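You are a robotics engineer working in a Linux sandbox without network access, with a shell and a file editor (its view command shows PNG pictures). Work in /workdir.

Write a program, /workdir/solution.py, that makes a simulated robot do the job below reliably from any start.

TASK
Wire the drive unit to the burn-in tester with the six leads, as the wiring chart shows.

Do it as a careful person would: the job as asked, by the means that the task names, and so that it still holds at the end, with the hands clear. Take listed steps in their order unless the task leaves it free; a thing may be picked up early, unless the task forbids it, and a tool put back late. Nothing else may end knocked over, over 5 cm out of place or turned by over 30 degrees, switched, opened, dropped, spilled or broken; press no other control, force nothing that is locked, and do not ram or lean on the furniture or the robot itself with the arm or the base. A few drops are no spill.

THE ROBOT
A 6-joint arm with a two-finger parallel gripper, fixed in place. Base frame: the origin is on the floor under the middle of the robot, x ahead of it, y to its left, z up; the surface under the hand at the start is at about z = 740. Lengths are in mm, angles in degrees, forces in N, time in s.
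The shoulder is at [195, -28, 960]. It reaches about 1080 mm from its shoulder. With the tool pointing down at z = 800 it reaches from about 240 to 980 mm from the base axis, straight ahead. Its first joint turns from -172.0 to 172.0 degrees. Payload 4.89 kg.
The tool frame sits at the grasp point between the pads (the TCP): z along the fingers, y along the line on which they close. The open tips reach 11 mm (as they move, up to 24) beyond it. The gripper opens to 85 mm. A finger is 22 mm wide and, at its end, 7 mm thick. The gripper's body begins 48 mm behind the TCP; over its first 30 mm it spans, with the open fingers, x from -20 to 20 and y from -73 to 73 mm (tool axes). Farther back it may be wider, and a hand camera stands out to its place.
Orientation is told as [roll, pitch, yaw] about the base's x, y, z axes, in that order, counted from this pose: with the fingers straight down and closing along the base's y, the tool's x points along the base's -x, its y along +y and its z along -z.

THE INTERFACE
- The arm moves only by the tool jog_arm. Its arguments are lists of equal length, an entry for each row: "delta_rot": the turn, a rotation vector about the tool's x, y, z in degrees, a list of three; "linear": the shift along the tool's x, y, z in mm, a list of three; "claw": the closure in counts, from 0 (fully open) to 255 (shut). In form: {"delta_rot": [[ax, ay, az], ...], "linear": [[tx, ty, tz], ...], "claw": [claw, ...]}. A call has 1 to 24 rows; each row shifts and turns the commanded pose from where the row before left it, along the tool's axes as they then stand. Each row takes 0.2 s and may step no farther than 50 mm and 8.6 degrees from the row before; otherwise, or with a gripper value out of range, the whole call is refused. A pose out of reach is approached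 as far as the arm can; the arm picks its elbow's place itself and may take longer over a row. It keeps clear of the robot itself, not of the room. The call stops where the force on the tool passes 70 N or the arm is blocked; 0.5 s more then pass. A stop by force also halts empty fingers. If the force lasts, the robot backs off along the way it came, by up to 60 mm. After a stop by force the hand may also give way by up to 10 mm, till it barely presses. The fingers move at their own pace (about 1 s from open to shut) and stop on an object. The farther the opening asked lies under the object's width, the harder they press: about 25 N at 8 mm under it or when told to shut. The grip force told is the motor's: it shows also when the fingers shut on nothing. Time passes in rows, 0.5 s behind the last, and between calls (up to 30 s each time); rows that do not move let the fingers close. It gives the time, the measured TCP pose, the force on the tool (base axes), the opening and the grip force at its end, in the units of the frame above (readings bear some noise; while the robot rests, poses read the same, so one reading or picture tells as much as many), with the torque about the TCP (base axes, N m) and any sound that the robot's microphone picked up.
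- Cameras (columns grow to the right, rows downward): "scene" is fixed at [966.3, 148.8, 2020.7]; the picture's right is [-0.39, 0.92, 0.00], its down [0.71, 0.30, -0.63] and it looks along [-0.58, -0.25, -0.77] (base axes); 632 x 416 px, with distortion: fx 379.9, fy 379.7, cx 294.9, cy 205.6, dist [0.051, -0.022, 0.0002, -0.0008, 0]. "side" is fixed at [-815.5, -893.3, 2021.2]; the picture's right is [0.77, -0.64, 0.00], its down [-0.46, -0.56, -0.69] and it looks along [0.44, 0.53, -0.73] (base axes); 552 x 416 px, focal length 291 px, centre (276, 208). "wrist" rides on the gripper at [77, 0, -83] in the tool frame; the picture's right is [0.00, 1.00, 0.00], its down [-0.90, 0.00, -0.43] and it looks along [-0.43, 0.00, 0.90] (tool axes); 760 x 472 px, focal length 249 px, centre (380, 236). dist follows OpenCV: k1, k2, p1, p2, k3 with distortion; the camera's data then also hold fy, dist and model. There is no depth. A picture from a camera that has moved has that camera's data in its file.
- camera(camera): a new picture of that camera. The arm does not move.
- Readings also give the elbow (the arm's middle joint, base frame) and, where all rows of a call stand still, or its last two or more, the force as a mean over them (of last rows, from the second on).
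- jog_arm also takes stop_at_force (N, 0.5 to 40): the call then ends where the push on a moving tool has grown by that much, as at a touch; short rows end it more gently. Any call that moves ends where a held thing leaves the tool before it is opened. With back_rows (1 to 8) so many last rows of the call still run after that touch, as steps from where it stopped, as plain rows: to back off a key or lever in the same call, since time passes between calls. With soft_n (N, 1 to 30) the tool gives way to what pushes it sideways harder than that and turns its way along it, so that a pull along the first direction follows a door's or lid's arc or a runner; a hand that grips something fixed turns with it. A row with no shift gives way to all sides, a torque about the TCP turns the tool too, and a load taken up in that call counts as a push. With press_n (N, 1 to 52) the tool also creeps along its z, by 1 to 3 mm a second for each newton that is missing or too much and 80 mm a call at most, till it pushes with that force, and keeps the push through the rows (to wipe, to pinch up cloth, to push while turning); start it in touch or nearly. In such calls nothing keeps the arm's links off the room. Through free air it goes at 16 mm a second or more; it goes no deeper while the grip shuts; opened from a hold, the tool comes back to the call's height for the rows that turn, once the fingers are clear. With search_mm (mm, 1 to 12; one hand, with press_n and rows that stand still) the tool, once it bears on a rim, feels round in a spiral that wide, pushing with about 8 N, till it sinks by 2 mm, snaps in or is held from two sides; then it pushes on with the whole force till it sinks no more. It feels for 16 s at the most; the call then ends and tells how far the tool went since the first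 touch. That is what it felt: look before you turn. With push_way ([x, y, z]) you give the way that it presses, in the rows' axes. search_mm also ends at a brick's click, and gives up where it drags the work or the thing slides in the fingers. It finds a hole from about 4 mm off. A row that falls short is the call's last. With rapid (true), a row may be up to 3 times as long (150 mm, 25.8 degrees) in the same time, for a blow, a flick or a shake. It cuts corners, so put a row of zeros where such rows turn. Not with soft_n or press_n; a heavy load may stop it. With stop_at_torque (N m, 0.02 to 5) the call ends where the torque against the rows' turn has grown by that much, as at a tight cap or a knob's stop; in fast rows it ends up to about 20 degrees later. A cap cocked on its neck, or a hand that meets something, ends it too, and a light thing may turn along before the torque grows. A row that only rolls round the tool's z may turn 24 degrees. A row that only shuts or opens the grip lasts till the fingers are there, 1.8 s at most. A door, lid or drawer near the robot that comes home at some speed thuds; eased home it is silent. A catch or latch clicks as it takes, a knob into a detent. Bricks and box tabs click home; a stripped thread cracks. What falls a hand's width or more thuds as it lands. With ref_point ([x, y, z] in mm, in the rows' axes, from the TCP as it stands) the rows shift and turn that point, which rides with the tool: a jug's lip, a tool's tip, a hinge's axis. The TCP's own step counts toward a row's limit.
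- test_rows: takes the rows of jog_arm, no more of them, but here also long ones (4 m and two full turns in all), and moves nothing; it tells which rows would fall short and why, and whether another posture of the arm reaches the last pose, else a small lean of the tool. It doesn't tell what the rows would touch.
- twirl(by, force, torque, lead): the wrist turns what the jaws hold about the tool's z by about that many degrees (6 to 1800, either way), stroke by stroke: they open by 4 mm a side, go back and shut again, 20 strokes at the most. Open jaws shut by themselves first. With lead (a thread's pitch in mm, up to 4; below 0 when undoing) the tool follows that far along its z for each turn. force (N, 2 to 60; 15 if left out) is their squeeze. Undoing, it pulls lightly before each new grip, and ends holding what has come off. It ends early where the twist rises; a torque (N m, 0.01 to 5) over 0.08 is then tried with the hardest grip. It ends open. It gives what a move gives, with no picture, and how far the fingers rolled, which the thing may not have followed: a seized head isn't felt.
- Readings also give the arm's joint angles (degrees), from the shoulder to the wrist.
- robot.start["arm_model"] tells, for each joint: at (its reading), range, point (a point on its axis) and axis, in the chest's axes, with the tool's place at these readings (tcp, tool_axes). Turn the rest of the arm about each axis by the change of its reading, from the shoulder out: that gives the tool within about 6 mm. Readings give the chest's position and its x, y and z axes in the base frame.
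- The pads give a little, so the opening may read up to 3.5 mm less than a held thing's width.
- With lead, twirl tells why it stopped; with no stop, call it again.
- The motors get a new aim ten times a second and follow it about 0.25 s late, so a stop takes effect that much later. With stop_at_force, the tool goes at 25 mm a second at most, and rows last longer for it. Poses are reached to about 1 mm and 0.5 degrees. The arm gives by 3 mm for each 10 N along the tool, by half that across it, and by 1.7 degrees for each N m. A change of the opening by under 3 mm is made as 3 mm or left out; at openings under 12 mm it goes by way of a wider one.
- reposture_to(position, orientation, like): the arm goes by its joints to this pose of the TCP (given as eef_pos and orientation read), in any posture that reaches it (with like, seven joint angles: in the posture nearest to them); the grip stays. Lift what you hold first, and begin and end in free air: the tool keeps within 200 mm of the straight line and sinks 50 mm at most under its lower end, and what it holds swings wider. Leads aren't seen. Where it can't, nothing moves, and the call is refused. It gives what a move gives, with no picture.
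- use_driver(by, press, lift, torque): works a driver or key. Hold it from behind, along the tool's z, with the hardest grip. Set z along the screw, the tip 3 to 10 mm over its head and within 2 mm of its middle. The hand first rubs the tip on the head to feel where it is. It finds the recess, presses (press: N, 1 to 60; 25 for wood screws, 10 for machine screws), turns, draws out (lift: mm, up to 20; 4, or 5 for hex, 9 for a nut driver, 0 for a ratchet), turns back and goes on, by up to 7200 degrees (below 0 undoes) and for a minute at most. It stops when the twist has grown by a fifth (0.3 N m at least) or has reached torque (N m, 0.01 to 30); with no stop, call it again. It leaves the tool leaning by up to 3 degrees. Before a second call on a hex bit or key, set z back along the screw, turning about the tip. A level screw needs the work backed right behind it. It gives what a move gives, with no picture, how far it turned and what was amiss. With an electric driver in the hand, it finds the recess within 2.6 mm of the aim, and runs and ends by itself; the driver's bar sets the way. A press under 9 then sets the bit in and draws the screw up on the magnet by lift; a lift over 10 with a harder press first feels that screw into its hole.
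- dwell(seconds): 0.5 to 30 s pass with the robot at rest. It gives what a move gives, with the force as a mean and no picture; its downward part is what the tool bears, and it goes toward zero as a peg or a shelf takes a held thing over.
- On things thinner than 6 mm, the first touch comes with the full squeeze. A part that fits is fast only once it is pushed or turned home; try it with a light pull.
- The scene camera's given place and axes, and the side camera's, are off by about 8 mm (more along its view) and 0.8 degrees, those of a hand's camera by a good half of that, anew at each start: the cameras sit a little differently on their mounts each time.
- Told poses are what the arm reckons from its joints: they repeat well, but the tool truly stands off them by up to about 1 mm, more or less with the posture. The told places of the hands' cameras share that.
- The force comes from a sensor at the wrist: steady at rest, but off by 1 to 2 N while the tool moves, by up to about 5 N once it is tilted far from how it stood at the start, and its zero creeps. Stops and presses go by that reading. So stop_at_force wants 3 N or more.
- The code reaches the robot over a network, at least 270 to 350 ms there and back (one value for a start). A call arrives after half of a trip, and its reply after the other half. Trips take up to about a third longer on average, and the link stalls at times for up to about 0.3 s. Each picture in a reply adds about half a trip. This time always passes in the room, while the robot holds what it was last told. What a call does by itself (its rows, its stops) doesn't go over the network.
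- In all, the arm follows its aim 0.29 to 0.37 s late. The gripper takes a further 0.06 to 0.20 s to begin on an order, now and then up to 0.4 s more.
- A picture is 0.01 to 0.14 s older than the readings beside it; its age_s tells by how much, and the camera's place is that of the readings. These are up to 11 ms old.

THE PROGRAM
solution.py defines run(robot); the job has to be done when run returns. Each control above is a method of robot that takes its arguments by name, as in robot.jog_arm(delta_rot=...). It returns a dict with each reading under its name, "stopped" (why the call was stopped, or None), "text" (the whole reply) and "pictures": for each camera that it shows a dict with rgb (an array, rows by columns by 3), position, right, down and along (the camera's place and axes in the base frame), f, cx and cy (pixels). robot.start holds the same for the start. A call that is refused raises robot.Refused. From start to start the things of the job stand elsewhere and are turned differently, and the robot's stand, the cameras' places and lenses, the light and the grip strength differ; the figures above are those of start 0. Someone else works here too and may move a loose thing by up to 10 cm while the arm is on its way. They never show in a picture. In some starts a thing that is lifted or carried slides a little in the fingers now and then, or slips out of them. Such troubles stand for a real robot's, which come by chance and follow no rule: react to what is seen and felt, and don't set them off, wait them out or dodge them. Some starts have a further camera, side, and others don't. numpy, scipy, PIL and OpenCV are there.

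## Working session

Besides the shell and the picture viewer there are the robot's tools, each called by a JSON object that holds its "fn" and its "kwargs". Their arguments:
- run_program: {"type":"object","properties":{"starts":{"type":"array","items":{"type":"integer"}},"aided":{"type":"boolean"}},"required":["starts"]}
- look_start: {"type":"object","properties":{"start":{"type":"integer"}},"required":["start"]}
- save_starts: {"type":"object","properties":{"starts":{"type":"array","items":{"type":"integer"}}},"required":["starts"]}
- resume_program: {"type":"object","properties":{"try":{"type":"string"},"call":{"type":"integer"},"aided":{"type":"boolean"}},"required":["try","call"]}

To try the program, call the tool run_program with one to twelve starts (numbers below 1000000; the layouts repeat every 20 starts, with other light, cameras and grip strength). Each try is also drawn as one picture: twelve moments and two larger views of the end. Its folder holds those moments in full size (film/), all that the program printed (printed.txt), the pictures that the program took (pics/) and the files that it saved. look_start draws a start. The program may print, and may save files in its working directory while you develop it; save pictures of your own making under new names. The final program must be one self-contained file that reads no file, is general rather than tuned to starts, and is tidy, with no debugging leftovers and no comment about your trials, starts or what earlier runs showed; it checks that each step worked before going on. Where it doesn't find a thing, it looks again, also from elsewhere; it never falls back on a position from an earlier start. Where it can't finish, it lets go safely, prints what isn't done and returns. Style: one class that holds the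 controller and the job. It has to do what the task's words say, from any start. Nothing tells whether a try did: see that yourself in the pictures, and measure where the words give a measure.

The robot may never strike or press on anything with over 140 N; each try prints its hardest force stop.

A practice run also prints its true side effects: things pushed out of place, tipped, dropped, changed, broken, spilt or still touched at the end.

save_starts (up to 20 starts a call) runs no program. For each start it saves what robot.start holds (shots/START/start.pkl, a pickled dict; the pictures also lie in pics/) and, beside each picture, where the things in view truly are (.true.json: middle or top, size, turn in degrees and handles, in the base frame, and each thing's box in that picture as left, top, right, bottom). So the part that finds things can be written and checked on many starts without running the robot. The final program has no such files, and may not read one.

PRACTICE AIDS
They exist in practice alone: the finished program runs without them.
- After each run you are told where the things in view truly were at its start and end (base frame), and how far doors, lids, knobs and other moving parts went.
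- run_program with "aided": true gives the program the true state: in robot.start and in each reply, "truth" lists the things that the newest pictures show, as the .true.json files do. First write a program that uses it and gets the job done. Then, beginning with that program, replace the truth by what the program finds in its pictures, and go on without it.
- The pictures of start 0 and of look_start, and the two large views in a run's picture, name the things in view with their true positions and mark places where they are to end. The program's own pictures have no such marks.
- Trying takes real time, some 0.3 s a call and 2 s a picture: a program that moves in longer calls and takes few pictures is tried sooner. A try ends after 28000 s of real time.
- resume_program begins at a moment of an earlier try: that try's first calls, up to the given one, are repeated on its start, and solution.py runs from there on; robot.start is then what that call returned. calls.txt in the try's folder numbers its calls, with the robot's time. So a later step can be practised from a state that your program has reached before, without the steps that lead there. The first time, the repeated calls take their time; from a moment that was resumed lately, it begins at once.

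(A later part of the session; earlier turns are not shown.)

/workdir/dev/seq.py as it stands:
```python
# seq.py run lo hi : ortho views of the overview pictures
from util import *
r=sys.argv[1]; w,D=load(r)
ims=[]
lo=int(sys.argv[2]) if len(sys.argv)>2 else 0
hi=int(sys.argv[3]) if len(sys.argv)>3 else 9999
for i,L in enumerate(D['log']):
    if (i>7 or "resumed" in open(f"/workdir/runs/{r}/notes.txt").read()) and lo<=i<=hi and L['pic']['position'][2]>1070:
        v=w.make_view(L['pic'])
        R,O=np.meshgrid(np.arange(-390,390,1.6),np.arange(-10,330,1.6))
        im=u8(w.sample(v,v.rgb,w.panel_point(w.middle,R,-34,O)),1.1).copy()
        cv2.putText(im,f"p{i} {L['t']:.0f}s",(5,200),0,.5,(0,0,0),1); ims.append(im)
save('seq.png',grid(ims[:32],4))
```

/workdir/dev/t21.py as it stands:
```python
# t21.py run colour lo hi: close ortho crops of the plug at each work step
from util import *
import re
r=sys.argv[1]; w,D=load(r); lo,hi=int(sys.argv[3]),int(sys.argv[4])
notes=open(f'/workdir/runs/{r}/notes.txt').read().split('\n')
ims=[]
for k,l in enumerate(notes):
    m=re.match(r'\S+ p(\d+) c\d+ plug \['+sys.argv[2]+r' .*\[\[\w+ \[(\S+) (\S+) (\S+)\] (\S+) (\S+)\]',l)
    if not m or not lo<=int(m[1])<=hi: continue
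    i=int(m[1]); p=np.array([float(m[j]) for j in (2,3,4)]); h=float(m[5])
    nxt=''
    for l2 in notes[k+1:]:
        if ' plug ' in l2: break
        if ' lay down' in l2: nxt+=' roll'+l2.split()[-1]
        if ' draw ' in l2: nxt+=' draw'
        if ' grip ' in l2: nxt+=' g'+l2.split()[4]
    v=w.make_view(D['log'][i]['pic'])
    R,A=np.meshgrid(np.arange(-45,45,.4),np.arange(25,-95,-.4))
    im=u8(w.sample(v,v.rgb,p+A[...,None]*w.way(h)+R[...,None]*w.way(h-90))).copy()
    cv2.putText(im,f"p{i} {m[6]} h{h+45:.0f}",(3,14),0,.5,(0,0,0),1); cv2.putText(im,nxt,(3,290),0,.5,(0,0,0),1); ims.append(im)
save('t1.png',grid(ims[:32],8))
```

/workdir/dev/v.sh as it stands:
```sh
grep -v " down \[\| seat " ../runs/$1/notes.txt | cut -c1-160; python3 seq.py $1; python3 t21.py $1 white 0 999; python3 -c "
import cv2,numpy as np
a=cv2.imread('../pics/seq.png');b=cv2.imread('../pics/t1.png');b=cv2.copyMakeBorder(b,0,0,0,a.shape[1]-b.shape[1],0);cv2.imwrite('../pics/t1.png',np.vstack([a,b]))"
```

```bash
cd /workdir/dev; sed -n 420,800p job.py
```

```text
        words = {colour: [self.word(label(row, side)) for side in (-1, 1)] for colour, row in rows.items()}
        return words, np.mean(list(bars.values()), (0, 1))[0] - 350

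    def panel_words(self, view, number):
        right, up = np.arange(-17.4, 17.5, 0.2), np.arange(28, 13, -0.2)
        return [self.word(self.panel_image(view, self.units[number], (index - 2.5) * PITCH + right, up))
                for index in range(6)]

    def match_labels(self, pairs, words):
        """For each row of the chart, the socket of a unit with these words that it names. None if that is unsure."""
        sides = [np.array([[self.likeness(pair[side], word) for word in words] for pair in pairs]) for side in (0, 1)]
        scores, rows = max(sides, key=lambda side: side.max(1).sum()), range(6)
        second, best = sorted(itertools.permutations(rows), key=lambda order: scores[rows, order].sum())[-2:]
        sure = scores[rows, best].min() > 0.6 and (scores[rows, best] - scores[rows, second]).sum() > 0.06
        return best if sure else None

    def read_chart(self):
        """Match the chart's labels with those over the sockets, looking again from elsewhere while that is unsure."""
        offset = 0.0
        for up, out, tilt in ((215, 130, 66), (230, 100, 66), (200, 170, 72), (250, 200, 62)):
            self.move((self.panel_point(self.middle, 0.7 * offset, up, out), self.attitude(self.heading, tilt)))
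            rows = self.chart_rows(self.look())
            if rows is None:
                continue
            labels, offset = rows
            columns = [self.match_labels(labels.values(), words) for words in self.words]
            if all(columns):
                self.plan = dict(zip(labels, zip(*columns)))
                return True
        return False

    # ------------------------------------------------------------ leads
    def in_units(self, points, margin=0.0):
        inside = np.zeros(points.shape[:-1], bool)
        for unit in self.units:
            offset = points - self.panel_point(unit, 0, 0, -UNIT_SIZE[1] / 2)
            inside |= (np.abs(offset @ self.way(unit[2] + 90)) < UNIT_SIZE[0] / 2 + margin) \
                & (np.abs(offset @ self.way(unit[2])) < UNIT_SIZE[1] / 2 + margin) \
                & (points[..., 2] < BENCH_Z + UNIT_SIZE[2] + margin)
        return inside

    def lead_masks(self, view):
        """How strongly each pixel shows each lead's colour or metal. Black and white are judged by the bench nearby."""
        rgb = cv2.GaussianBlur(view.rgb, (0, 0), 0.6)
        masks = self.hues(rgb)
        plain = 1 - np.clip(2 * np.max(list(masks.values()), 0), 0, 1)
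        red, green, blue = cv2.split(cv2.blur(rgb, (3, 3)))
        bare = (red < 0.78 * green) & (red > 0.5 * green) & (np.abs(blue - green) < 0.13 * green) & (green > 0.15)
        bare = cv2.erode(bare.astype(np.float32), np.ones((3, 3)))
        total, weight = (cv2.GaussianBlur(image, (0, 0), 5) + 0.05 * cv2.GaussianBlur(image, (0, 0), 20)
                         for image in (bare * green, bare))
        bench = (total + 1e-4 * BENCH_RGB[1]) / (weight + 1e-4)
        shade = rgb / (bench[..., None] * BENCH_RGB / BENCH_RGB[1])
        greyness = cv2.erode(plain, np.ones((3, 3))) * rgb[..., 0] / (rgb[..., 1] + 1e-3)
        light = np.minimum(shade.max(2), 1.0)
        line = light / (cv2.morphologyEx(light, cv2.MORPH_CLOSE, np.ones((7, 7))) + 1e-3)
        masks["black"] = np.maximum(plain * self.ramp(line, 0.85, 0.6),
                                    self.ramp(shade[..., 1], 0.85, 0.45) * self.ramp(greyness, 0.7, 0.8))
        masks["white"] = plain * self.ramp(shade[..., 0], 1.25, 1.85)
        masks["metal"] = self.ramp(greyness, 0.76, 0.88)
        return masks

    @staticmethod
    def outline(colour, step):
        """Weights on a grid round a plug (ahead of its shoulder, to its left): for it inside, against it outside."""
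        kind = KINDS[colour]
        ahead, left = np.meshgrid(np.arange(-50, 18, step) + step / 2, np.abs(np.arange(-11, 11, step) + step / 2))
        half = np.interp(ahead, [-kind.length - 14, -kind.length - 0.1, -kind.length, 0, 0.1],
                         [2, 3.5, kind.width / 2, kind.width / 2, 0])
        weight = np.where(left < half, np.where(left < 2.5, 0.6, 1.0), -0.6 * ((left < half + 4.5) | (ahead > 0)))
        nose = (ahead > 0) & (ahead < kind.nose) & (left < kind.nose_width / 2)
        weight[nose] = {"white": 0.5, "black": 0.0}.get(colour, -0.6)
        return (weight / weight[weight > 0].sum()).astype(np.float32)

    def fit_plug(self, view, plug, reach, turns, step):
        """The best match of a plug's outline near the given pose."""
        kernel, count = self.outline(plug.colour, step), round(reach / step)
        along, across = np.meshgrid((np.arange(-count, kernel.shape[1] + count) + 0.5) * step - 50,
                                    (np.arange(-count, kernel.shape[0] + count) + 0.5) * step - 11)
        fits = []
        for heading in plug.heading + np.asarray(turns, float):
            forward, sideways = self.way(heading), self.way(heading + 90)
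            origin = plug.point + 14 * (forward - self.way(plug.heading))
            points = origin + along[..., None] * forward + across[..., None] * sideways
            patch = self.sample(view, view.masks[plug.colour], points)
            _, score, _, (i, j) = cv2.minMaxLoc(cv2.matchTemplate(patch, kernel, cv2.TM_CCORR))
            fits.append(Plug(plug.colour, origin + step * ((i - count) * forward + (j - count) * sideways),
                             self.bearing(forward), score))
        return max(fits, key=lambda fit: fit.score)

    def along(self, plug, ahead):
        """Points on a plug's axis, so far ahead of its shoulder."""
        return plug.point + np.asarray(ahead, float)[..., None] * self.way(plug.heading)

    def open_sockets(self, colour):
        return [number for number in (0, 1) if (colour, number) not in self.seated]

    def filled(self, colour):
        return [number for number in (0, 1) if (colour, number) in self.seated]

    def socket(self, colour, number, out=0.0):
        return self.panel_point(self.units[number], (self.plan[colour][number] - 2.5) * PITCH, 0, out)

    def before_panels(self, points):
        return (self.middle[:2] - points[..., :2]) @ self.way(self.heading)[:2]

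    def from_edge(self, points):
        """How far points are from the bench's front edge, or from the sides of the area that is worked in."""
        aside = np.abs((points[..., :2] - self.middle[:2]) @ self.way(self.heading + 90)[:2])
        return np.minimum(points @ self.way(self.heading) - self.edge, 580 - aside)

    def in_sight(self, view, colour, points):
        """Which points of the bench are hidden by none of the hand, the units and this lead's seated plug."""
        sight = self.camera(view)[0] - points
        sight /= sight[..., 2:]
        hidden = (self.project(view, points)[..., 1] > CLEAR_ROWS + 25) | (self.from_edge(points) < 8)
        for height in (0, 25, 50, 75, 98):
            hidden |= self.in_units(points + sight * height, 2)
        at_sockets = points + sight * (SOCKET_Z - points[..., 2:])
        for number, out in itertools.product(self.filled(colour), (5, 15, 25, 35)):
            hidden |= np.linalg.norm(at_sockets - self.socket(colour, number, out), axis=-1) < 10
        return ~hidden

    def bench_map(self, view, colour):
        """A grid of points 2 mm apart over the bench, and how strongly each shows this colour."""
        right, out = np.meshgrid(np.arange(-600.0, 600, 2), np.arange(-150.0, 380, 2))
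        points = self.panel_point(self.middle, right, BENCH_Z + KINDS[colour].height / 2 - SOCKET_Z, out)
        return points, self.sample(view, view.masks[colour], points) * self.in_sight(view, colour, points)

    def find_plugs(self, view, colour):
        """The plugs of this colour that lie on the bench, best match first."""
        points, mask = self.bench_map(view, colour)
        blobs = cv2.GaussianBlur(mask, (0, 0), 2.5) - cv2.GaussianBlur(mask, (0, 0), 8)
        fits = []
        for _ in range(10):
            _, peak, _, (i, j) = cv2.minMaxLoc(blobs)
            if peak < 0.15:
                break
            cv2.circle(blobs, (i, j), 10, 0, -1)
            guess = Plug(colour, points[j, i] + 14 * self.way(0.0), 0.0, 0)
            rough = self.fit_plug(view, guess, 10, range(0, 360, 10), 1.0)
            fits.append(self.fit_plug(view, rough, 3, range(-8, 9), 0.5))
        plugs = []
        for fit in sorted(fits, key=lambda fit: -fit.score):
            centre = self.along(fit, -14)
            apart = [np.linalg.norm(centre - self.along(other, np.arange(-28, 8, 4)), axis=1).min() for other in plugs]
            if fit.score > 0.45 and min(apart, default=99) > 9 and self.in_sight(view, colour, centre):
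                plugs.append(fit)
        return plugs[:len(self.open_sockets(colour))]

    def follow(self, view, colour, start, headings, count):
        """Points 6 mm apart along a cable, as far as it shows, and across places where others lie over it."""
        others = np.max([view.masks[other] for other in KINDS if other != colour], 0)
        ridge = cv2.GaussianBlur(np.maximum(view.masks[colour], 0.3 * others), (0, 0), 1.0)
        turns = np.arange(-48, 49, 6.0)
        chains, scores = np.tile(start, (len(headings), 1, 1)), np.zeros(len(headings))
        best, best_score = chains[0], 0.0
        for _ in range(count):
            headings = np.reshape(headings, (-1, 1)) + turns
            ends = chains[:, -1:] + 6 * self.way(headings)
            evidence = sum(self.sample(view, ridge, ends - back * self.way(headings) - 3 * UP) for back in (0, 3)) / 2
            passed = (np.linalg.norm(ends[:, :, None] - chains[:, None, :-3], axis=3) < 6).any(2)
            evidence = np.minimum(evidence, np.where(passed, 0.15, 1.0)) * self.in_sight(view, colour, ends)
            scores = (scores[:, None] + evidence - 0.35 - (turns / 75) ** 2).ravel()
            ends, headings, ranking = ends.reshape(-1, 3), headings.ravel(), np.argsort(-scores)[:600]
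            cells = np.round(np.c_[ends[ranking, :2] / 2, headings[ranking] / 15])
            keep = ranking[np.sort(np.unique(cells, axis=0, return_index=True)[1])[:80]]
            chains = np.concatenate([chains[keep // len(turns)], ends[keep, None]], 1)
            headings, scores = headings[keep], scores[keep]
            if scores[0] > best_score:
                best, best_score = chains[0], scores[0]
        return best

    def trace(self, view, plug, count):
        """Points 6 mm apart along a plug and its cable, from the shoulder on."""
        body = self.along(plug, -np.arange(0, 42, 6))
        return np.r_[body[:-1], self.follow(view, plug.colour, body[-1], [plug.heading + 180], count - len(body))]

    def stretch(self, view, colour):
        """Points 6 mm apart along the best seen stretch of a cable, from end to end. None if no cable shows."""
        points, mask = self.bench_map(view, colour)
        count, labels, stats, _ = cv2.connectedComponentsWithStats((mask > 0.6).astype(np.uint8))
        if count < 2 or stats[1:, 4].max() < 30:
            return None
        piece = points[labels == 1 + stats[1:, 4].argmax()]
        seed = piece[np.linalg.norm(piece - piece.mean(0), axis=1).argmin()]
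        half = self.follow(view, colour, seed, np.arange(0, 360, 30.0), 80)
        if len(half) < 6:
            return None
        chain = np.r_[half[:-4:-1], self.follow(view, colour, half[-4], [self.bearing(half[-5] - half[-3])], 82)]
        return chain if len(chain) > 8 else None

    def hidden_plug(self, view, colour, found):
        """Where a plug that does not show must be: beyond that end of its cable which leads to no known plug."""
        chain = self.stretch(view, colour)
        if chain is None:
            return None
        known = [plug.point for plug in found] + [self.socket(colour, number, 30) for number in self.filled(colour)]
        from_known = [min((np.linalg.norm(chain[end] - point) for point in known), default=0) for end in (0, -1)]
        if (from_known[0], self.from_edge(chain[-1])) > (from_known[1], self.from_edge(chain[0])):
            chain = chain[::-1]
        heading, unseen = self.bearing(chain[-1] - chain[-5]), 36
        if self.from_edge(chain[-1]) < 50 and self.from_edge(chain[-1]) < self.from_edge(chain[-5]):
            unseen = np.clip(LEAD_LENGTH - 20 - min(from_known) - 6 * len(chain), 36, 170)
        return Plug(colour, chain[-2] + unseen * self.way(heading), heading, 0.0)

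    def bridge(self, view, plug):
        """Like trace, for a cable that is lost in a bundle: it goes straight on to the stretch that shows best."""
        chain = self.stretch(view, plug.colour)
        if chain is None:
            return []
        body = self.along(plug, -np.arange(0, 42, 6))
        ends = [self.socket(plug.colour, number, 40) for number in self.filled(plug.colour)]
        costs = [np.linalg.norm(chain[end] - body[-1]) - sum(np.linalg.norm(chain[end] - point) for point in ends)
                 for end in (0, -1)]
        if costs[0] > costs[1]:
            chain = chain[::-1]
        chain = chain[np.linalg.norm(chain[:16] - body[-1], axis=1).argmin():]
        gap = np.linspace(body[-1], chain[0], 2 + int(np.linalg.norm(chain[0] - body[-1]) / 6))
        return np.r_[body[:-1], gap[:-1], chain][:64]

    def pixels_across(self, view, point, width):
        return max(round(width * view.f / ((point - view.told) @ view.axes[:, 2])), 1)

    def paint(self, view, image, points, width):
        pixels = np.round(self.project(view, points) * 8).astype(np.int32)
        cv2.polylines(image, [pixels], False, 1, self.pixels_across(view, points[0], width), shift=3)

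    def obstacles(self, view, plug, chain):
        """A picture of all that is not bare bench, but for this plug and this stretch of its cable."""
        kind, own = KINDS[plug.colour], np.zeros(view.rgb.shape[:2], np.uint8)
        self.paint(view, own, self.along(plug, [kind.nose - 4, -kind.length]), kind.width + 5)
        self.paint(view, own, chain, 11)
        taken = np.zeros(own.shape, np.float32)
        for name, mask in view.masks.items():
            taken[(mask > 0.55) & ((own == 0) | (name not in (plug.colour, "black", "white", "metal")))] = 1
        return cv2.morphologyEx(taken, cv2.MORPH_OPEN, np.ones((2, 2)))

    @staticmethod
    def body_mask(view, colour):
        """A colour's mask with the gloss of black and the shade of white filled in."""
        return np.maximum(view.masks[colour], view.masks["metal"] * (colour in ("black", "white")))

    def clutter(self, view, taken, grips, headings, length, width):
        """The area of obstacles in rectangles round these grip points."""
        grid = np.meshgrid(np.arange(-length / 2, length / 2 + 1, 2), np.arange(-width / 2, width / 2 + 1, 2))
        ahead, left = (a.reshape(-1, 1) for a in grid)
        headings = np.reshape(headings, (-1, 1))
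        points = np.reshape(grips, (-1, 1, 3)) + ahead * self.way(headings) + left * self.way(headings + 90)
        return 4 * self.sample(view, taken, points, 1.0).sum(1)

    def grasp_pose(self, grip, heading, floor=BENCH_Z):
        """The tool's pose with the fingers' ends round this point, their lowest corner at this height."""
        rot = self.attitude(heading, TILT)
        return np.r_[grip[:2], floor + 11 * np.sin(np.radians(TILT))] - FINGER_END * rot[:, 2], rot

    def hand_fits(self, grip, heading):
        """Whether the wrist can turn so far, and the nearly shut hand stays clear of the units and their plugs."""
        pos, rot = self.grasp_pose(grip, heading)
        plugs = np.reshape([self.socket(*seat, out) for seat in self.seated for out in (8, 22, 36)], (-1, 3))
        return self.wrist_turns(grip, heading) and not self.in_units(pos + HAND @ rot.T, 3).any() \
            and not np.all(np.abs((plugs - pos) @ rot[:, :2]) < (19, 31), axis=1).any()

    def crowding(self, view, plug, taken):
        """The area of what is in the fingers' way at this plug."""
        kind = KINDS[plug.colour]
        return self.clutter(view, taken, self.along(plug, -kind.grip), plug.heading, 24, kind.width + 24)[0]

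    def tall_things(self, view, plug, taken):
        """Those obstacles round this plug that are more than a cable lying on the bench."""
        size = self.pixels_across(view, plug.point, 10)
        tall = cv2.morphologyEx(taken, cv2.MORPH_OPEN, cv2.getStructuringElement(cv2.MORPH_ELLIPSE, (size, size)))
        for other in itertools.chain(*self.loose.values()):
            if other.score and np.linalg.norm(self.along(other, -14) - self.along(plug, -14)) > 8:
                kind = KINDS[other.colour]
                self.paint(view, tall, self.along(other, [kind.nose - 2, -kind.length]), 5)
        return tall

    def can_take(self, view, plug, taken):
        """Whether the fingers can get at this plug. They can hold a flat plug from above the cables beside it."""
        grip = self.along(plug, -KINDS[plug.colour].grip)
        if KINDS[plug.colour] is DATA and self.before_panels(grip) > 110:
            taken = self.tall_things(view, plug, taken)
        covered = (self.body_mask(view, plug.colour) < 0.3).astype(np.float32)
        area = self.crowding(view, plug, taken) \
            + self.clutter(view, covered, self.along(plug, -15), plug.heading, 20, 6)[0]
        self.note("blocked", area, self.crowding(view, plug, taken), self.hand_fits(grip, plug.heading))
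        return area < 16 + (2 + self.setbacks[plug.colour]) ** 2 and self.hand_fits(grip, plug.heading)

    def wired_mask(self, view, colour):
        """A picture of the other leads that are plugged in."""
        wired = np.zeros(view.teal.shape, np.float32)
        for other in {name for name, _ in self.seated} - {colour}:
            wired[view.masks[other] > 0.55] = 1
        return wired

    def poor_place(self, view, taken, grips, headings):
        """How poor each of these places is for a plug to lie in."""
        crowded = sum(self.clutter(view, taken, grips, headings, 26 + extra, 38 + extra) / (20 + 5 * extra)
                      for extra in (0, 14, 28))
        return crowded + np.maximum(90 - self.before_panels(grips), 0) / 4 \
            + np.maximum(100 - self.from_edge(grips), 0) / 5 + np.maximum(np.abs(headings - self.heading) - 75, 0) / 20

    def slack(self, colour, points, used):
        """How much cable is left over between these points and the lead's seated plug, if it has one."""
        spans = [np.linalg.norm(points - self.socket(colour, number, 42), axis=-1) for number in self.filled(colour)]
        return LEAD_LENGTH - 42 - used - (spans[0] if spans else np.zeros(len(points)))

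    def seat_gap(self, view, colour, number):
        """How far the plug stands out of this socket, seen from above. None if the socket holds no plug."""
        kind = KINDS[colour]
        out, left = np.meshgrid(np.arange(0, 64, 0.25), np.arange(-10, 10.1, 0.5))
        points = self.socket(colour, number, out) + left[..., None] * self.way(self.units[number][2] + 90)
        widths = 0.5 * self.sample(view, self.body_mask(view, colour), points).sum(0)

        def width(first, last):
            return widths[round(4 * first):round(4 * last)].mean()

        rear = max(np.arange(kind.length - 5, kind.length + kind.nose + 2, 0.25),
                   key=lambda out: width(out - 10, out) - width(out, out + 10))
        self.note("seat", colour, number, rear - kind.length, width(rear - 20, rear), width(rear, rear + 10))
        if width(rear - 20, rear) < 0.75 * kind.width or width(rear, rear + 10) > 0.8 * width(rear - 20, rear):
            return None
        return rear - kind.length + 0.4 * (colour == "black")  # a dark body looks a little shorter than it is

    # ------------------------------------------------------------ handling
    def grip(self, gap):
        self.set_gap(gap)
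        self.move(rest=2)

    def holds(self, colour):
        return abs(self.opening - KINDS[colour].width) < 1.5

    def let_go(self, back=0.0):
        """Open the fingers and rise, going back by this vector. Where a cable clings to them, give way to it."""
        self.grip(max(self.opening + 6, 15))
        for attempt in range(6):
            off_panel = -self.way(self.heading) * (self.before_panels(self.pos) < 70)
            clear = self.pos + 30 * UP + 3 * off_panel + back
            above = np.r_[clear[:2], max(TRAVEL_Z, clear[2])] + 12 * off_panel
            if self.ease((clear, None), (above, None)):
                return
            self.grip(40 if attempt < 3 else 85)
            self.ease((self.pos + 30 * self.pull * [1, 1, 0] / (np.linalg.norm(self.pull[:2]) + 0.1), None))
            back = 0.0

    def lower(self, pos, rot, height):
        """Lower the fingers till they are so high over the bench, or touch. Gives the height that they reach."""
        if self.move((pos + 12 * UP, rot), step=10, stop_at_force=6):
            self.move((pos + (height or -4) * UP, None), step=1.5, stop_at_force=3.5)
        self.note("down", self.pos - pos - height * UP, self.force)
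        return self.pos[2] - pos[2]

    def pick(self, plug, height):
        """Take a plug by its body, the fingers so high over the bench. Gives its tip in the camera's frame, or None.

        A plug that is held too high, or a flat one that is not held by its sides, is laid down anew instead.
        """
        kind = KINDS[plug.colour]
        self.set_gap(kind.width + 8)
        pos, rot = self.grasp_pose(self.along(plug, -kind.grip), plug.heading)
        if not self.move((np.r_[pos[:2], TRAVEL_Z], rot), (pos + 25 * UP, rot)):
            return None
        view = self.look_at_leads()
        seen = self.fit_plug(view, plug, 12, range(-6, 7), 0.5)
        left = (self.along(seen, -kind.grip) - view.told) @ view.axes[:, 0]
        ahead = (seen.point - plug.point) @ self.way(plug.heading)
        self.note("pre", seen.score, ahead, left, seen.heading - plug.heading)
        if seen.score < 0.55 * plug.score or abs(left) > 4.5 or not -4 < ahead < 11.5:
            return None
        reached = self.lower(np.r_[self.pos[:2], pos[2]] + left * view.axes[:, 0], rot, height)
        self.grip(0)
        view = self.look()
        self.note("grip", self.opening, self.force, height)
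        rolled = kind is DATA and kind.height - 1 < self.opening < kind.width + 4 and not self.holds(plug.colour)
        if rolled and self.filled(plug.colour):
            self.straighten(plug)
        elif rolled:
            self.lay_down(plug, self.random.choice((-55, 55)))
        elif self.holds(plug.colour) and reached > height + 1.6:
            self.lay_down(plug)
```

```bash
cd /workdir/dev; sed -n 800,1160p job.py
```

```text
            self.lay_down(plug)
        elif self.holds(plug.colour):
            return (self.along(plug, kind.nose) - view.told) @ view.axes * [0, 1, 1]
        return None

    def carry(self, view, plug, taken, goal, rot):
        """Carry the held plug to this pose of the tool, clear of the panels. True if it got there in the fingers.

        It is first pulled from under what lies over its nose, and goes high where it has a wired lead to climb.
        """
        kind = KINDS[plug.colour]
        nose_covered = self.clutter(view, taken, self.along(plug, kind.nose / 2 - 2), plug.heading, kind.nose + 4, 26)
        wired = cv2.dilate(self.wired_mask(view, plug.colour) * taken, np.ones((9, 9)))
        under_lead = self.sample(view, wired, self.trace(view, plug, 30)[None]).max() > 0.5
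        start = self.pos - 24 * (nose_covered[0] > 20) * self.way(plug.heading) + 6 * UP
        lifted = np.r_[start[:2], self.pos[2] + (110 if under_lead or self.misses[plug.colour] else 56)]
        clear = lifted - max(85 - self.before_panels(start), 0) * self.way(self.heading)
        over = np.r_[goal[:2] + 0.1 * (clear - goal)[:2], clear[2]]
        self.note("carry", nose_covered[0] > 20, under_lead)
        return self.ease((start, None), (lifted, None), (clear, None), (over, rot), (goal, rot),
                         limit=min(6 + self.setbacks[plug.colour], 16)) and self.holds(plug.colour)

    def lift_to(self, *legs):
        """Draw the held plug back from where it is, lift it and go through the legs. True if it got to the end."""
        away = self.pos - 22 * self.way(self.bearing(-self.rot[:, 0])) + 4 * UP
        return self.ease((away, None), (np.r_[away[:2], max(away[2], legs[0][0][2])], None), *legs)

    def lay_down(self, plug, roll=0.0):
        """Put the held plug down on a free spot near where it lay; with a roll, tip it over from its edge."""
        right, out = (a.ravel() for a in np.meshgrid(np.arange(-400.0, 400, 12), np.arange(130.0, 290, 12)))
        spots = self.panel_point(self.middle, right, BENCH_Z + 6 - SOCKET_Z, out)
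        others = [mask > 0.55 for name, mask in self.overview.masks.items() if name != plug.colour]
        cost = self.poor_place(self.overview, np.max(others, 0).astype(np.float32), spots, self.heading) \
            + np.linalg.norm(spots - plug.point, axis=1) / 40 \
            + np.maximum(120 - self.slack(plug.colour, spots, 42), 0) / 4
        spot = spots[cost.argmin()]
        pos, rot = self.grasp_pose(spot, self.heading)
        self.note("lay down", plug.colour, pos, cost.min(), roll)
        if self.lift_to((pos + 56 * UP, rot), (pos + 15 * UP, rot)) and roll:
            rot = self.attitude(self.heading, TILT, roll)
            self.move((spot + 22 * UP - 18 * rot[:, 2], rot))
        else:
            self.move((np.r_[self.pos[:2], pos[2] - 2], None), step=3, stop_at_force=3.5)

    def straighten(self, plug):
        """Pull the held plug's cable gently taut, so that its twist runs out and the plug lies flat when put down."""
        number = self.filled(plug.colour)[0]
        heading = self.heading + self.random.uniform(110, 120) * (2 * number - 1)
        anchor, way = self.socket(plug.colour, number, 42), self.way(heading)
        pos, rot = self.grasp_pose(anchor + (LEAD_LENGTH - 45) * way, heading)
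        self.note("straighten", plug.colour, heading)
        if self.lift_to((pos - 170 * way + 56 * UP, self.attitude(self.heading, TILT)), (pos - 90 * way + 40 * UP, rot)):
            self.ease((pos + 35 * UP, rot), limit=min(4 + self.setbacks[plug.colour] / 4, 7), step=2)
        self.move((np.r_[self.pos[:2], pos[2] - 2] - 10 * way, None), step=3, stop_at_force=3.5)
        self.misses[plug.colour] = 0

    def in_socket(self, number):
        """Whether the socket holds the gripped plug against a little push to either side."""
        middle, sideways = self.pos, self.way(self.units[number][2] + 90)
        held = [not self.move((middle + shift * sideways, None), step=1.5, stop_at_force=4) for shift in (6, -6)]
        self.note("wiggle", held, (self.pos - middle) @ sideways)
        self.move((middle, None))
        return all(held)

    def insert(self, colour, number, touch):
        """Push the held plug in, feeling for the hole and rocking it where it sticks. True if the socket holds it."""
        inward = self.way(self.units[number][2])
        press = dict(press_n=22, push_way=(self.rot.T @ inward).tolist())
        self.snapped = False
        self.move((touch - 7 * inward, None), step=3)
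        self.move((self.pos + (KINDS[colour].nose + 20) * inward, None), step=2, stop_at_force=20)
        self.note("push", (self.pos - touch) @ inward, self.snapped, self.opening, self.force)
        if self.holds(colour) and not self.snapped and (self.pos - touch) @ inward < 4:
            self.move(rest=4, search_mm=8, **press)
            self.note("search", (self.pos - touch) @ inward, self.snapped, self.opening, self.pos - touch)
        for height in (0, -3, 3, 0):
            if self.snapped or not self.holds(colour) or (self.pos - touch) @ inward < 2.5:
                break
            self.move((np.r_[self.pos[:2], touch[2] + height], None), step=0.6, rest=2, **press)
            self.note("rock", (self.pos - touch) @ inward, self.snapped, self.opening, self.force)
        return self.snapped or (self.holds(colour) and (self.pos - touch) @ inward > 6 and self.in_socket(number))

    def plug_in(self, view, plug, taken, number):
        """Take the plug and push it into its socket of this unit. True if it snapped home."""
        colour, kind = plug.colour, KINDS[plug.colour]
        tip = self.pick(plug, OVER_CABLES if kind is DATA and self.crowding(view, plug, taken) > 8 else 0.0)
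        if tip is None:
            return False
        socket, inward = self.socket(colour, number), self.way(self.units[number][2])
        rot = self.attitude(self.units[number][2], TILT)
        front = socket - 10 * inward - rot @ (self.rot.T @ (self.along(plug, kind.nose) - self.pos) * [1, 0, 1])
        arrived = self.carry(view, plug, taken, front - 45 * inward + 22 * UP, rot)
        self.look()  # dev
        self.note("stage", self.opening, self.force, False)
        if arrived and self.ease((front - 3 * inward + 18 * UP, rot), (front, rot), limit=8 + self.setbacks[colour]):
            view = self.look()
            touch = self.pos + socket - (view.told + view.axes @ tip)
            self.note("front", self.opening, self.force, touch - front - 10 * inward)
            if self.insert(colour, number, touch):
                return self.snapped and (self.pos - touch) @ inward > kind.nose - 3
        if self.opening > 3:
            self.lay_down(plug)
        return False

    def push_home(self, colour, number, gap):
        """Grip a plug that stands this far out of its socket, and push it home."""
        kind, heading = KINDS[colour], self.units[number][2]
        pos, rot = self.grasp_pose(self.socket(colour, number, gap + kind.grip), heading, SOCKET_Z - 8)
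        self.set_gap(kind.width + 9)
        self.move((np.r_[pos[:2], TRAVEL_Z + 15] - 15 * self.way(heading), rot), (pos + 30 * UP, rot))
        self.move((pos, rot), step=4, stop_at_force=6)
        self.grip(0)
        if self.holds(colour):
            self.move((self.pos + (gap + 22) * self.way(heading), None), step=2, stop_at_force=30)
        self.note("home", colour, number, gap, (self.pos - pos) @ self.way(heading), self.snapped, self.opening)
        self.grip(kind.width + 6)
        self.move((self.pos - 4 * self.way(heading), None))
        self.let_go()

    def trailing(self, joints, ways):
        """How a cable with these joints trails, 10 mm by 10 mm, as its first is pulled along each of the ways."""
        links = np.linalg.norm(np.diff(joints, axis=0), axis=1)
        rope = np.repeat(joints[:, None], len(ways), 1)
        for _ in range(22):
            rope = rope.copy()
            rope[0] += 10 * ways
            for k, link in enumerate(links):
                vector = rope[k + 1] - rope[k]
                rope[k + 1] = rope[k] + vector * link / np.linalg.norm(vector, axis=1, keepdims=True)
            yield rope

    def draws(self, view, plug, chain):
        """The ways to pinch a plug's cable and pull it so that the plug trails to a free spot, each with its cost."""
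        if len(chain) < 11:
            return
        taken = self.obstacles(view, plug, chain)
        snags = taken * (0.1 + 0.9 * self.wired_mask(view, plug.colour))
        seated_ends = [self.socket(plug.colour, number, 42) for number in self.filled(plug.colour)]
        directions = np.arange(0, 360, 15.0)
        ways = self.way(directions)
        for index in range(8 if plug.score else 16, len(chain) - 2, 2):
            pinch, heading = chain[index], self.bearing(chain[index - 2] - chain[index + 2])
            if abs(heading - self.heading) > 100:
                heading -= np.sign(heading - self.heading) * 180
            shown = self.sample(view, view.masks[plug.colour], chain[None, index - 1:index + 2] - 3 * UP).min()
            if shown < 0.3 or not self.hand_fits(pinch, heading):
                continue
            effort = index / 12 + max(index - 22, 0) / 6 + max(20 - self.from_edge(pinch), 0) \
                + self.clutter(view, taken, pinch, heading, 26, 32)[0] / 5 \
                + self.clutter(view, snags, pinch, heading, 44, 48)[0] / 30 \
                + 15 * sum(np.linalg.norm(pinch - tried) < 15 for tried in self.pinches) \
                + 20 * sum(np.linalg.norm(pinch - end) < 90 for end in seated_ends)
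            joints = chain[np.round(np.linspace(index, 2, 1 + round((index - 2) / 4))).astype(int)]
            for rope in self.trailing(joints, ways):
                hand, tail = rope[0], rope[-1]
                effort = effort + 0.15 + self.clutter(view, snags, hand + 11 * ways, directions, 8, 28) / 10
                headings = self.bearing(tail - rope[-2])
                turn = (self.bearing(rope[1] - hand) - self.bearing(joints[1] - joints[0]) + 180) % 360 - 180
                cost = effort + self.poor_place(view, taken, tail - 7 * self.way(headings), headings) \
                    + np.maximum(30 - self.slack(plug.colour, hand, 6 * index), 0) \
                    + np.maximum(90 - self.before_panels(hand), 0) + np.maximum(75 - self.from_edge(hand), 0) / 5
                cost[(ways @ (joints[1] - joints[0]) > 0) | (np.linalg.norm(tail - joints[-1], axis=1) < 20)
                     | (self.before_panels(hand) < 50) | (self.from_edge(hand) < 40)
                     | ~self.wrist_turns(hand, heading + turn)] = np.inf
                best = cost.argmin()
                if np.isfinite(cost[best]):
                    yield Draw(cost[best], pinch, heading, hand[best], heading + turn[best])

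    def draw_out(self, plug):
        """Pull a plug that the fingers cannot get at into the open by its cable."""
        view = self.look_down(self.along(plug, -70) - 45 * self.way(self.heading), 310)
        options = list(self.draws(view, plug, self.trace(view, plug, 52)))
        if all(option.cost > 20 for option in options):
            options += self.draws(view, plug, self.bridge(view, plug))
        draw = min(options, key=lambda option: option.cost, default=None)
        self.note("draw", plug, draw)
        if draw is None:
            return
        self.pinches.append(draw.pinch)
        self.set_gap(15)
        pos, rot = self.grasp_pose(draw.pinch, draw.heading)
        if self.move((np.r_[pos[:2], TRAVEL_Z], rot), (pos + 45 * UP, rot)):
            self.lower(pos, rot, 0.0)
            self.grip(0)
            self.note("pinch", self.opening)
            if 1 < self.opening < 6:
                pos, rot = self.grasp_pose(draw.end, draw.end_heading)
                self.ease((self.pos + 14 * UP, None), (pos + 15 * UP, rot), (pos + 4 * UP, rot),
                          limit=min(5 + self.setbacks[plug.colour] / 3, 9), step=3.5)
                self.note("drawn", self.pos - pos, self.opening)
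        self.look()  # dev
        way_back = (draw.pinch - self.pos) * [1, 1, 0]
        self.let_go(way_back * 20 / max(np.linalg.norm(way_back), 20))

    # ------------------------------------------------------------ the job
    def arc_distance(self, colour, points):
        """How near this lead, once wired, will come to the points."""
        left, right = (self.socket(colour, number, 45) for number in (0, 1))
        sag = np.sqrt(max((LEAD_LENGTH - 90) ** 2 - np.sum((right - left) ** 2), 0)) / 2
        apex = (left + right) / 2 - sag * self.way(self.heading)
        arc = np.r_[np.linspace(self.socket(colour, 0), left, 5), np.linspace(left, apex, 25),
                    np.linspace(apex, right, 25), np.linspace(right, self.socket(colour, 1), 5)]
        return cdist(arc[:, :2], points[:, :2]).min()

    def choose_lead(self, view):
        """The lead to work on: one that is begun, or else the first in the order that buries the others least.

        A stubborn lead waits for its next turn.
        """
        patience = min(self.setbacks[colour] // 8 for colour in self.loose)
        plugs = {colour: pair for colour, pair in self.loose.items() if self.setbacks[colour] // 8 == patience}
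        if self.current in plugs:
            return self.current
        for colour, pair in plugs.items():
            if len(pair) == 1:
                return colour
        cables = {colour: np.concatenate([self.trace(view, plug, 44) for plug in plugs[colour]]) for colour in plugs}
        wired = [colour for colour in self.plan if not self.open_sockets(colour)]
        covers, crowds, crosses, tangled = {}, {}, {}, {}
        for a, b in itertools.product(self.plan, plugs):
            crosses[a, b] = self.arc_distance(a, cables[b]) < 15
            if a in plugs:
                tangled[a, b] = cdist(cables[a], cables[b]).min() < 5
                distances = np.array([self.arc_distance(a, self.along(plug, [-19])) for plug in plugs[b]])
                covers[a, b] = np.exp(-(distances / 30) ** 2)
                crowds[a, b] = np.array([min(self.crowding(view, plug, view.masks[a]) / 60, 1) for plug in plugs[b]])

        def trouble(order):
            total = 0.0
            for i, b in enumerate(order):
                earlier, later = list(order[:i]), order[i + 1:]
                hindrance = np.zeros(2) + sum(covers[a, b] for a in earlier) + sum(crowds[a, b] for a in later)
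                dragged = any(tangled[a, b] for a in earlier)
                depth = dragged + sum(dragged or crosses[a, b] for a in wired + earlier)
                total += np.sum(hindrance ** 0.8) + 0.15 * depth ** 2 - 0.02 * i * (self.plan[b][1] - self.plan[b][0])
            return total

        self.note("order", min(itertools.permutations(plugs), key=trouble))
        return min(itertools.permutations(plugs), key=trouble)[0]

    def choose_plug(self, view, colour):
        """The plug to take and its unit. Its cable should not cross the other plug; a free, near plug goes first."""
        pair = self.loose[colour]
        if len(pair) == 1:
            return pair[0], self.open_sockets(colour)[0]
        facing = sum(self.way(plug.heading) for plug in pair) + 0.5 * self.way(self.heading)
        pair = sorted(pair, key=lambda plug: np.cross(plug.point, facing)[2])

        def rank(number):
            plug, socket = pair[number], self.socket(colour, number)
            room = (socket - pair[1 - number].point) @ self.way(self.heading + 90 - 180 * number)
            free = self.can_take(view, plug, self.obstacles(view, plug, self.trace(view, plug, 11)))
            askew = self.misses[colour] > 0 and plug.score < pair[1 - number].score
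            return room < 0 and self.setbacks[colour] < 2, not free, askew, room < 60, abs(room)

        number = min((0, 1), key=rank)
        return pair[number], number

    def find_loose_plugs(self):
        """The plugs on the bench by colour. Where none shows, look from other places."""
        self.set_gap(85)
        plugs = {}
        for right, out in ((0, 160), (0, 260), (-220, 170), (220, 170)):
            self.overview = self.look_down(self.panel_point(self.middle, right, 0, out), 345)
            for colour in filter(self.open_sockets, self.plan):
                found = self.find_plugs(self.overview, colour)
                if len(found) < len(self.open_sockets(colour)):
                    found += filter(None, [self.hidden_plug(self.overview, colour, found)])
                if found:
                    plugs[colour] = found
            if plugs:
                break
        return plugs

    def work_on(self, plug, number):
        """Plug this plug in, or else bring it to where it can be taken. True if it snapped home."""
        colour = plug.colour
        view = self.look_down(plug.point, 225)
        reach = 25 if plug.score else 70
        near = [seen for seen in self.find_plugs(view, colour) if np.linalg.norm(seen.point - plug.point) < reach]
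        self.note("plug", plug, number, near)
        plug = min(near, key=lambda seen: np.linalg.norm(seen.point - plug.point), default=plug)
        taken = self.obstacles(view, plug, self.trace(view, plug, 11))
        if near and self.misses[colour] < 2 and self.can_take(view, plug, taken):
            home = self.plug_in(view, plug, taken, number)
            self.misses[colour] += 1
            self.let_go()
            return home
        self.misses[colour] = min(self.misses[colour], 1)
        self.draw_out(plug)
        return False

    def seat_gaps(self, number):
        """Look at this unit from above. Gives how far each plug in it stands out."""
        self.set_gap(85)
        view = self.look_down(self.panel_point(self.units[number], 0, 0, 5), 235)
        gaps = {colour: self.seat_gap(view, colour, number) for colour in self.plan}
        gaps = {colour: gap for colour, gap in gaps.items() if gap is not None}
        home = np.clip(np.median(list(gaps.values()) or 0), 0.25, 1.75)
        return {colour: gap - home for colour, gap in gaps.items()}

    def inspect(self, number):
        """Push home the plugs that stand out of this unit, and note which then sit home. True if any was pushed."""
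        gaps = self.seat_gaps(number)
        proud = [colour for colour, gap in gaps.items() if gap > 0.8]
        for colour in proud:
            self.push_home(colour, number, gaps[colour])
        if proud:
            gaps = self.seat_gaps(number)
        self.seated -= {(colour, number) for colour in self.plan}
        self.seated |= {(colour, number) for colour, gap in gaps.items() if gap < 1.9}
        return bool(proud)

    def wire(self):
        """Seat plug after plug. Both units are inspected after any setback and at the end."""
        for _ in range(MOST_STEPS):
            self.loose = self.find_loose_plugs()
            smooth = False
            if self.loose:
                colour = self.current = self.choose_lead(self.overview)
                plug, number = self.choose_plug(self.overview, colour)
                smooth = self.work_on(plug, number)
                self.setbacks[colour] += 1
                if smooth:
                    self.seated.add((colour, number))
                    self.setbacks[colour] = self.misses[colour] = 0
                    self.pinches.clear()
            if not smooth or len(self.seated) == 12:
                self.inspect(0)
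                if self.inspect(1):
                    self.inspect(0)
            if len(self.seated) == 12:
                return

    def finish(self):
        """Let go of whatever is held, take the hand clear and tell what is left undone."""
        if not self.plan:
            print("Nothing is wired: the bench, the units or the wiring chart could not be made out.")
            return
        if self.claw == 255:
            self.move((np.r_[self.pos[:2], BENCH_Z + FINGER_END], None), step=5, stop_at_force=4)
        if self.claw == 255 or self.pos[2] < TRAVEL_Z - 20:
            self.let_go()
        self.move((self.panel_point(self.middle, 0, 270, 150), self.attitude(self.heading)))
        for colour in self.plan:
            for number in self.open_sockets(colour):
                print(f"Not done: the {colour} lead is not home in the {('left', 'right')[number]} unit.")
        if len(self.seated) == 12:
            print("All six leads are wired as the chart shows.")

    def do_job(self):
        try:
            if self.face_bench() and self.survey() and self.read_chart():
                self.wire()
        except Exception as error:
            print(f"The job was broken off: {error!r}")
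        self.finish()
```

```bash
cd /workdir; tail -30 solution.py; ls runs | tail -20
```

```text
    pos,rot=w.grasp_pose(anchor+465*way,h)
    w.note('lay down',f'{roll}/{back}/{wait}')
    w.ease((w.pos+20*UP,None),(pos-40*way+20*UP,rot))
    c=w.pos+18*w.rot[:,2]; r=w.attitude(h,TILT,roll)
    w.move((c-18*r[:,2],r))
    w.move((w.pos+40*way,None),step=1,stop_at_force=3)
    w.note('pulled',(w.pos+18*w.rot[:,2]-anchor)@way,w.force)
    if wait: w.read(w.robot.dwell(seconds=wait))
    w.move((w.pos-back*way,None))
    w.move((w.pos-50*UP,None),step=2,stop_at_force=4); w.look(); w.let_go()
def experiment(w):
    for a in VARIANTS:
        view,plug=see(w); grab(w,plug)
        if w.holds('white'): w.let_go(); break
        straighten(w,*a); w.inspect(0)
    else: see(w)
VARIANTS=((0,2),(55,2),(-55,2),(55,2,30),(-55,2,30))

def run(robot):
    st=dict(robot.start); st['arm_model']={'at': [-101.52, 13.65, 0.0, 84.97, 98.63, 90.01, -101.52], 'range': [[-170.0, 170.0], [-95.0, 112.0], [0.0, 0.0], [2.0, 164.0], [-66.0, 273.0], [-170.0, 170.0], [-175.0, 175.0]], 'point': [[60.0, 0.0, 0.0], [195.2, -27.6, 0.0], [195.2, -27.6, 0.0], [46.8, -99.7, 413.0], [-30.6, -479.5, 354.3], [93.9, -504.8, 354.3], [73.9, -602.8, 254.3]], 'axis': [[0.0, 0.0, 1.0], [0.9799, -0.1997, 0.0], [0.0, 0.0, 0.0], [0.9799, -0.1997, 0.0], [-0.9799, 0.1997, 0.0], [0.1997, 0.9799, -0.0003], [-0.0002, -0.0002, -1.0]], 'slides': [False, False, False, False, False, False, False], 'tcp': [73.9, -602.9, 112.2], 'tool_axes': [[-1.0, -0.0001, 0.0002], [-0.0001, 1.0, -0.0002], [-0.0002, -0.0002, -1.0]]}; robot.start=st
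    w=Dev(robot)
    w.eye=np.array([-2.980233669235392, -0.0825580035108402, -5.159050269846281, 0.2890693171864337, -0.23757241905313803, 0.2713042641200115]); w.units=list(np.array([[617.3899192944112, -484.84381185721315, -45.148494176657955, 780.1287572914249], [411.9509537121563, -689.842203141454, -45.13175365268445, 779.8935035746094]])); w.heading=w.middle[2]
    w.edge=float(w.middle[:2]@w.way(w.heading)[:2]-352); w.plan={'red': (0, 1), 'yellow': (3, 5), 'green': (5, 3), 'blue': (4, 2), 'black': (1, 0), 'white': (2, 4)}; w.seated={('blue', 1), ('black', 0), ('white', 0), ('green', 0), ('red', 1), ('yellow', 0), ('blue', 0), ('red', 0), ('black', 1), ('green', 1), ('yellow', 1)}
    w.note('resumed')
    try:
        experiment(w); print(len(w.seated),'seated')
    except Exception: traceback.print_exc()
    finally:
        open('notes.txt','w').write('\n'.join(w.notes)+'\n')
        pickle.dump(dict(log=w.log,eye=w.eye,units=w.units,plan=w.plan),open('log.pkl','wb'))
018_start316
018_start318
018_start319
018_start322
018_start323
018_start326
018_start331
022_start916
022_start932
022_start936
023_start932
023_start946
024_start909
024_start932
025_start909
026_start909
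027_start909
028_start909
029_start909
030_start909
```

{"fn": "resume_program", "kwargs": {"try": "030_start909", "call": 678}}

```text
start 909: the program ran to its end; ended at 1515 s after 11 calls; force stops 0; side effects: none; picture: runs/031_start909/film.png
truly, at the start (base frame, mm): red test lead middle [315.0, -382.0, 742.0]; red test plug middle [421.0, -473.0, 746.0], turned -140.0 degrees; red test plug middle [387.0, -502.0, 746.0], turned -140.0 degrees; black test lead middle [580.0, -266.0, 742.0]; black test plug middle [692.0, -349.0, 746.0], turned -135.0 degrees; black test plug middle [661.0, -380.0, 746.0], turned -135.0 degrees; white test lead middle [157.0, -528.0, 744.0]; white test plug middle [226.0, -656.0, 745.0], turned -157.0 degrees; white test plug middle [174.0, -659.0, 745.0], turned -156.0 degrees; yellow test lead middle [445.0, -339.0, 744.0]; yellow test plug middle [561.0, -413.0, 746.0], turned -133.0 degrees; yellow test plug middle [530.0, -452.0, 746.0], turned -139.0 degrees; blue test lead middle [178.0, -513.0, 744.0]; blue test plug middle [311.0, -569.0, 746.0], turned -117.0 degrees; blue test plug middle [284.0, -594.0, 746.0], turned -119.0 degrees; green test lead middle [474.0, -384.0, 744.0]
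truly, at the end (base frame, mm): red test lead middle [485.0, -467.0, 759.0]; red test plug middle [678.0, -417.0, 780.0], turned -135.0 degrees; red test plug middle [447.0, -647.0, 780.0], turned -135.0 degrees; black test lead middle [477.0, -448.0, 760.0]; black test plug middle [652.0, -442.0, 780.0], turned -135.0 degrees; black test plug middle [473.0, -622.0, 780.0], turned -135.0 degrees; white test lead middle [413.0, -505.0, 774.0]; white test plug middle [625.0, -466.0, 779.0], turned -134.0 degrees; white test plug middle [202.0, -591.0, 746.0], turned 103.0 degrees; yellow test lead middle [414.0, -558.0, 765.0]; yellow test plug middle [601.0, -493.0, 780.0], turned -134.0 degrees; yellow test plug middle [346.0, -749.0, 780.0], turned -135.0 degrees; blue test lead middle [438.0, -522.0, 770.0]; blue test plug middle [576.0, -518.0, 780.0], turned -135.0 degrees; blue test plug middle [422.0, -672.0, 780.0], turned -136.0 degrees; green test lead middle [416.0, -524.0, 757.0]
11 seated
```

```bash
cd /workdir/dev; sh v.sh 031_start909
```

```text
1488s p-1 c-1 resumed
1494s p1 c3 plug [white [191.5 -594.7 745.5] -166.0 0.65] 1 [[white [193.4 -593.1 745.5] -167.0 0.89]]
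1506s p1 c7 grip 14.0
```

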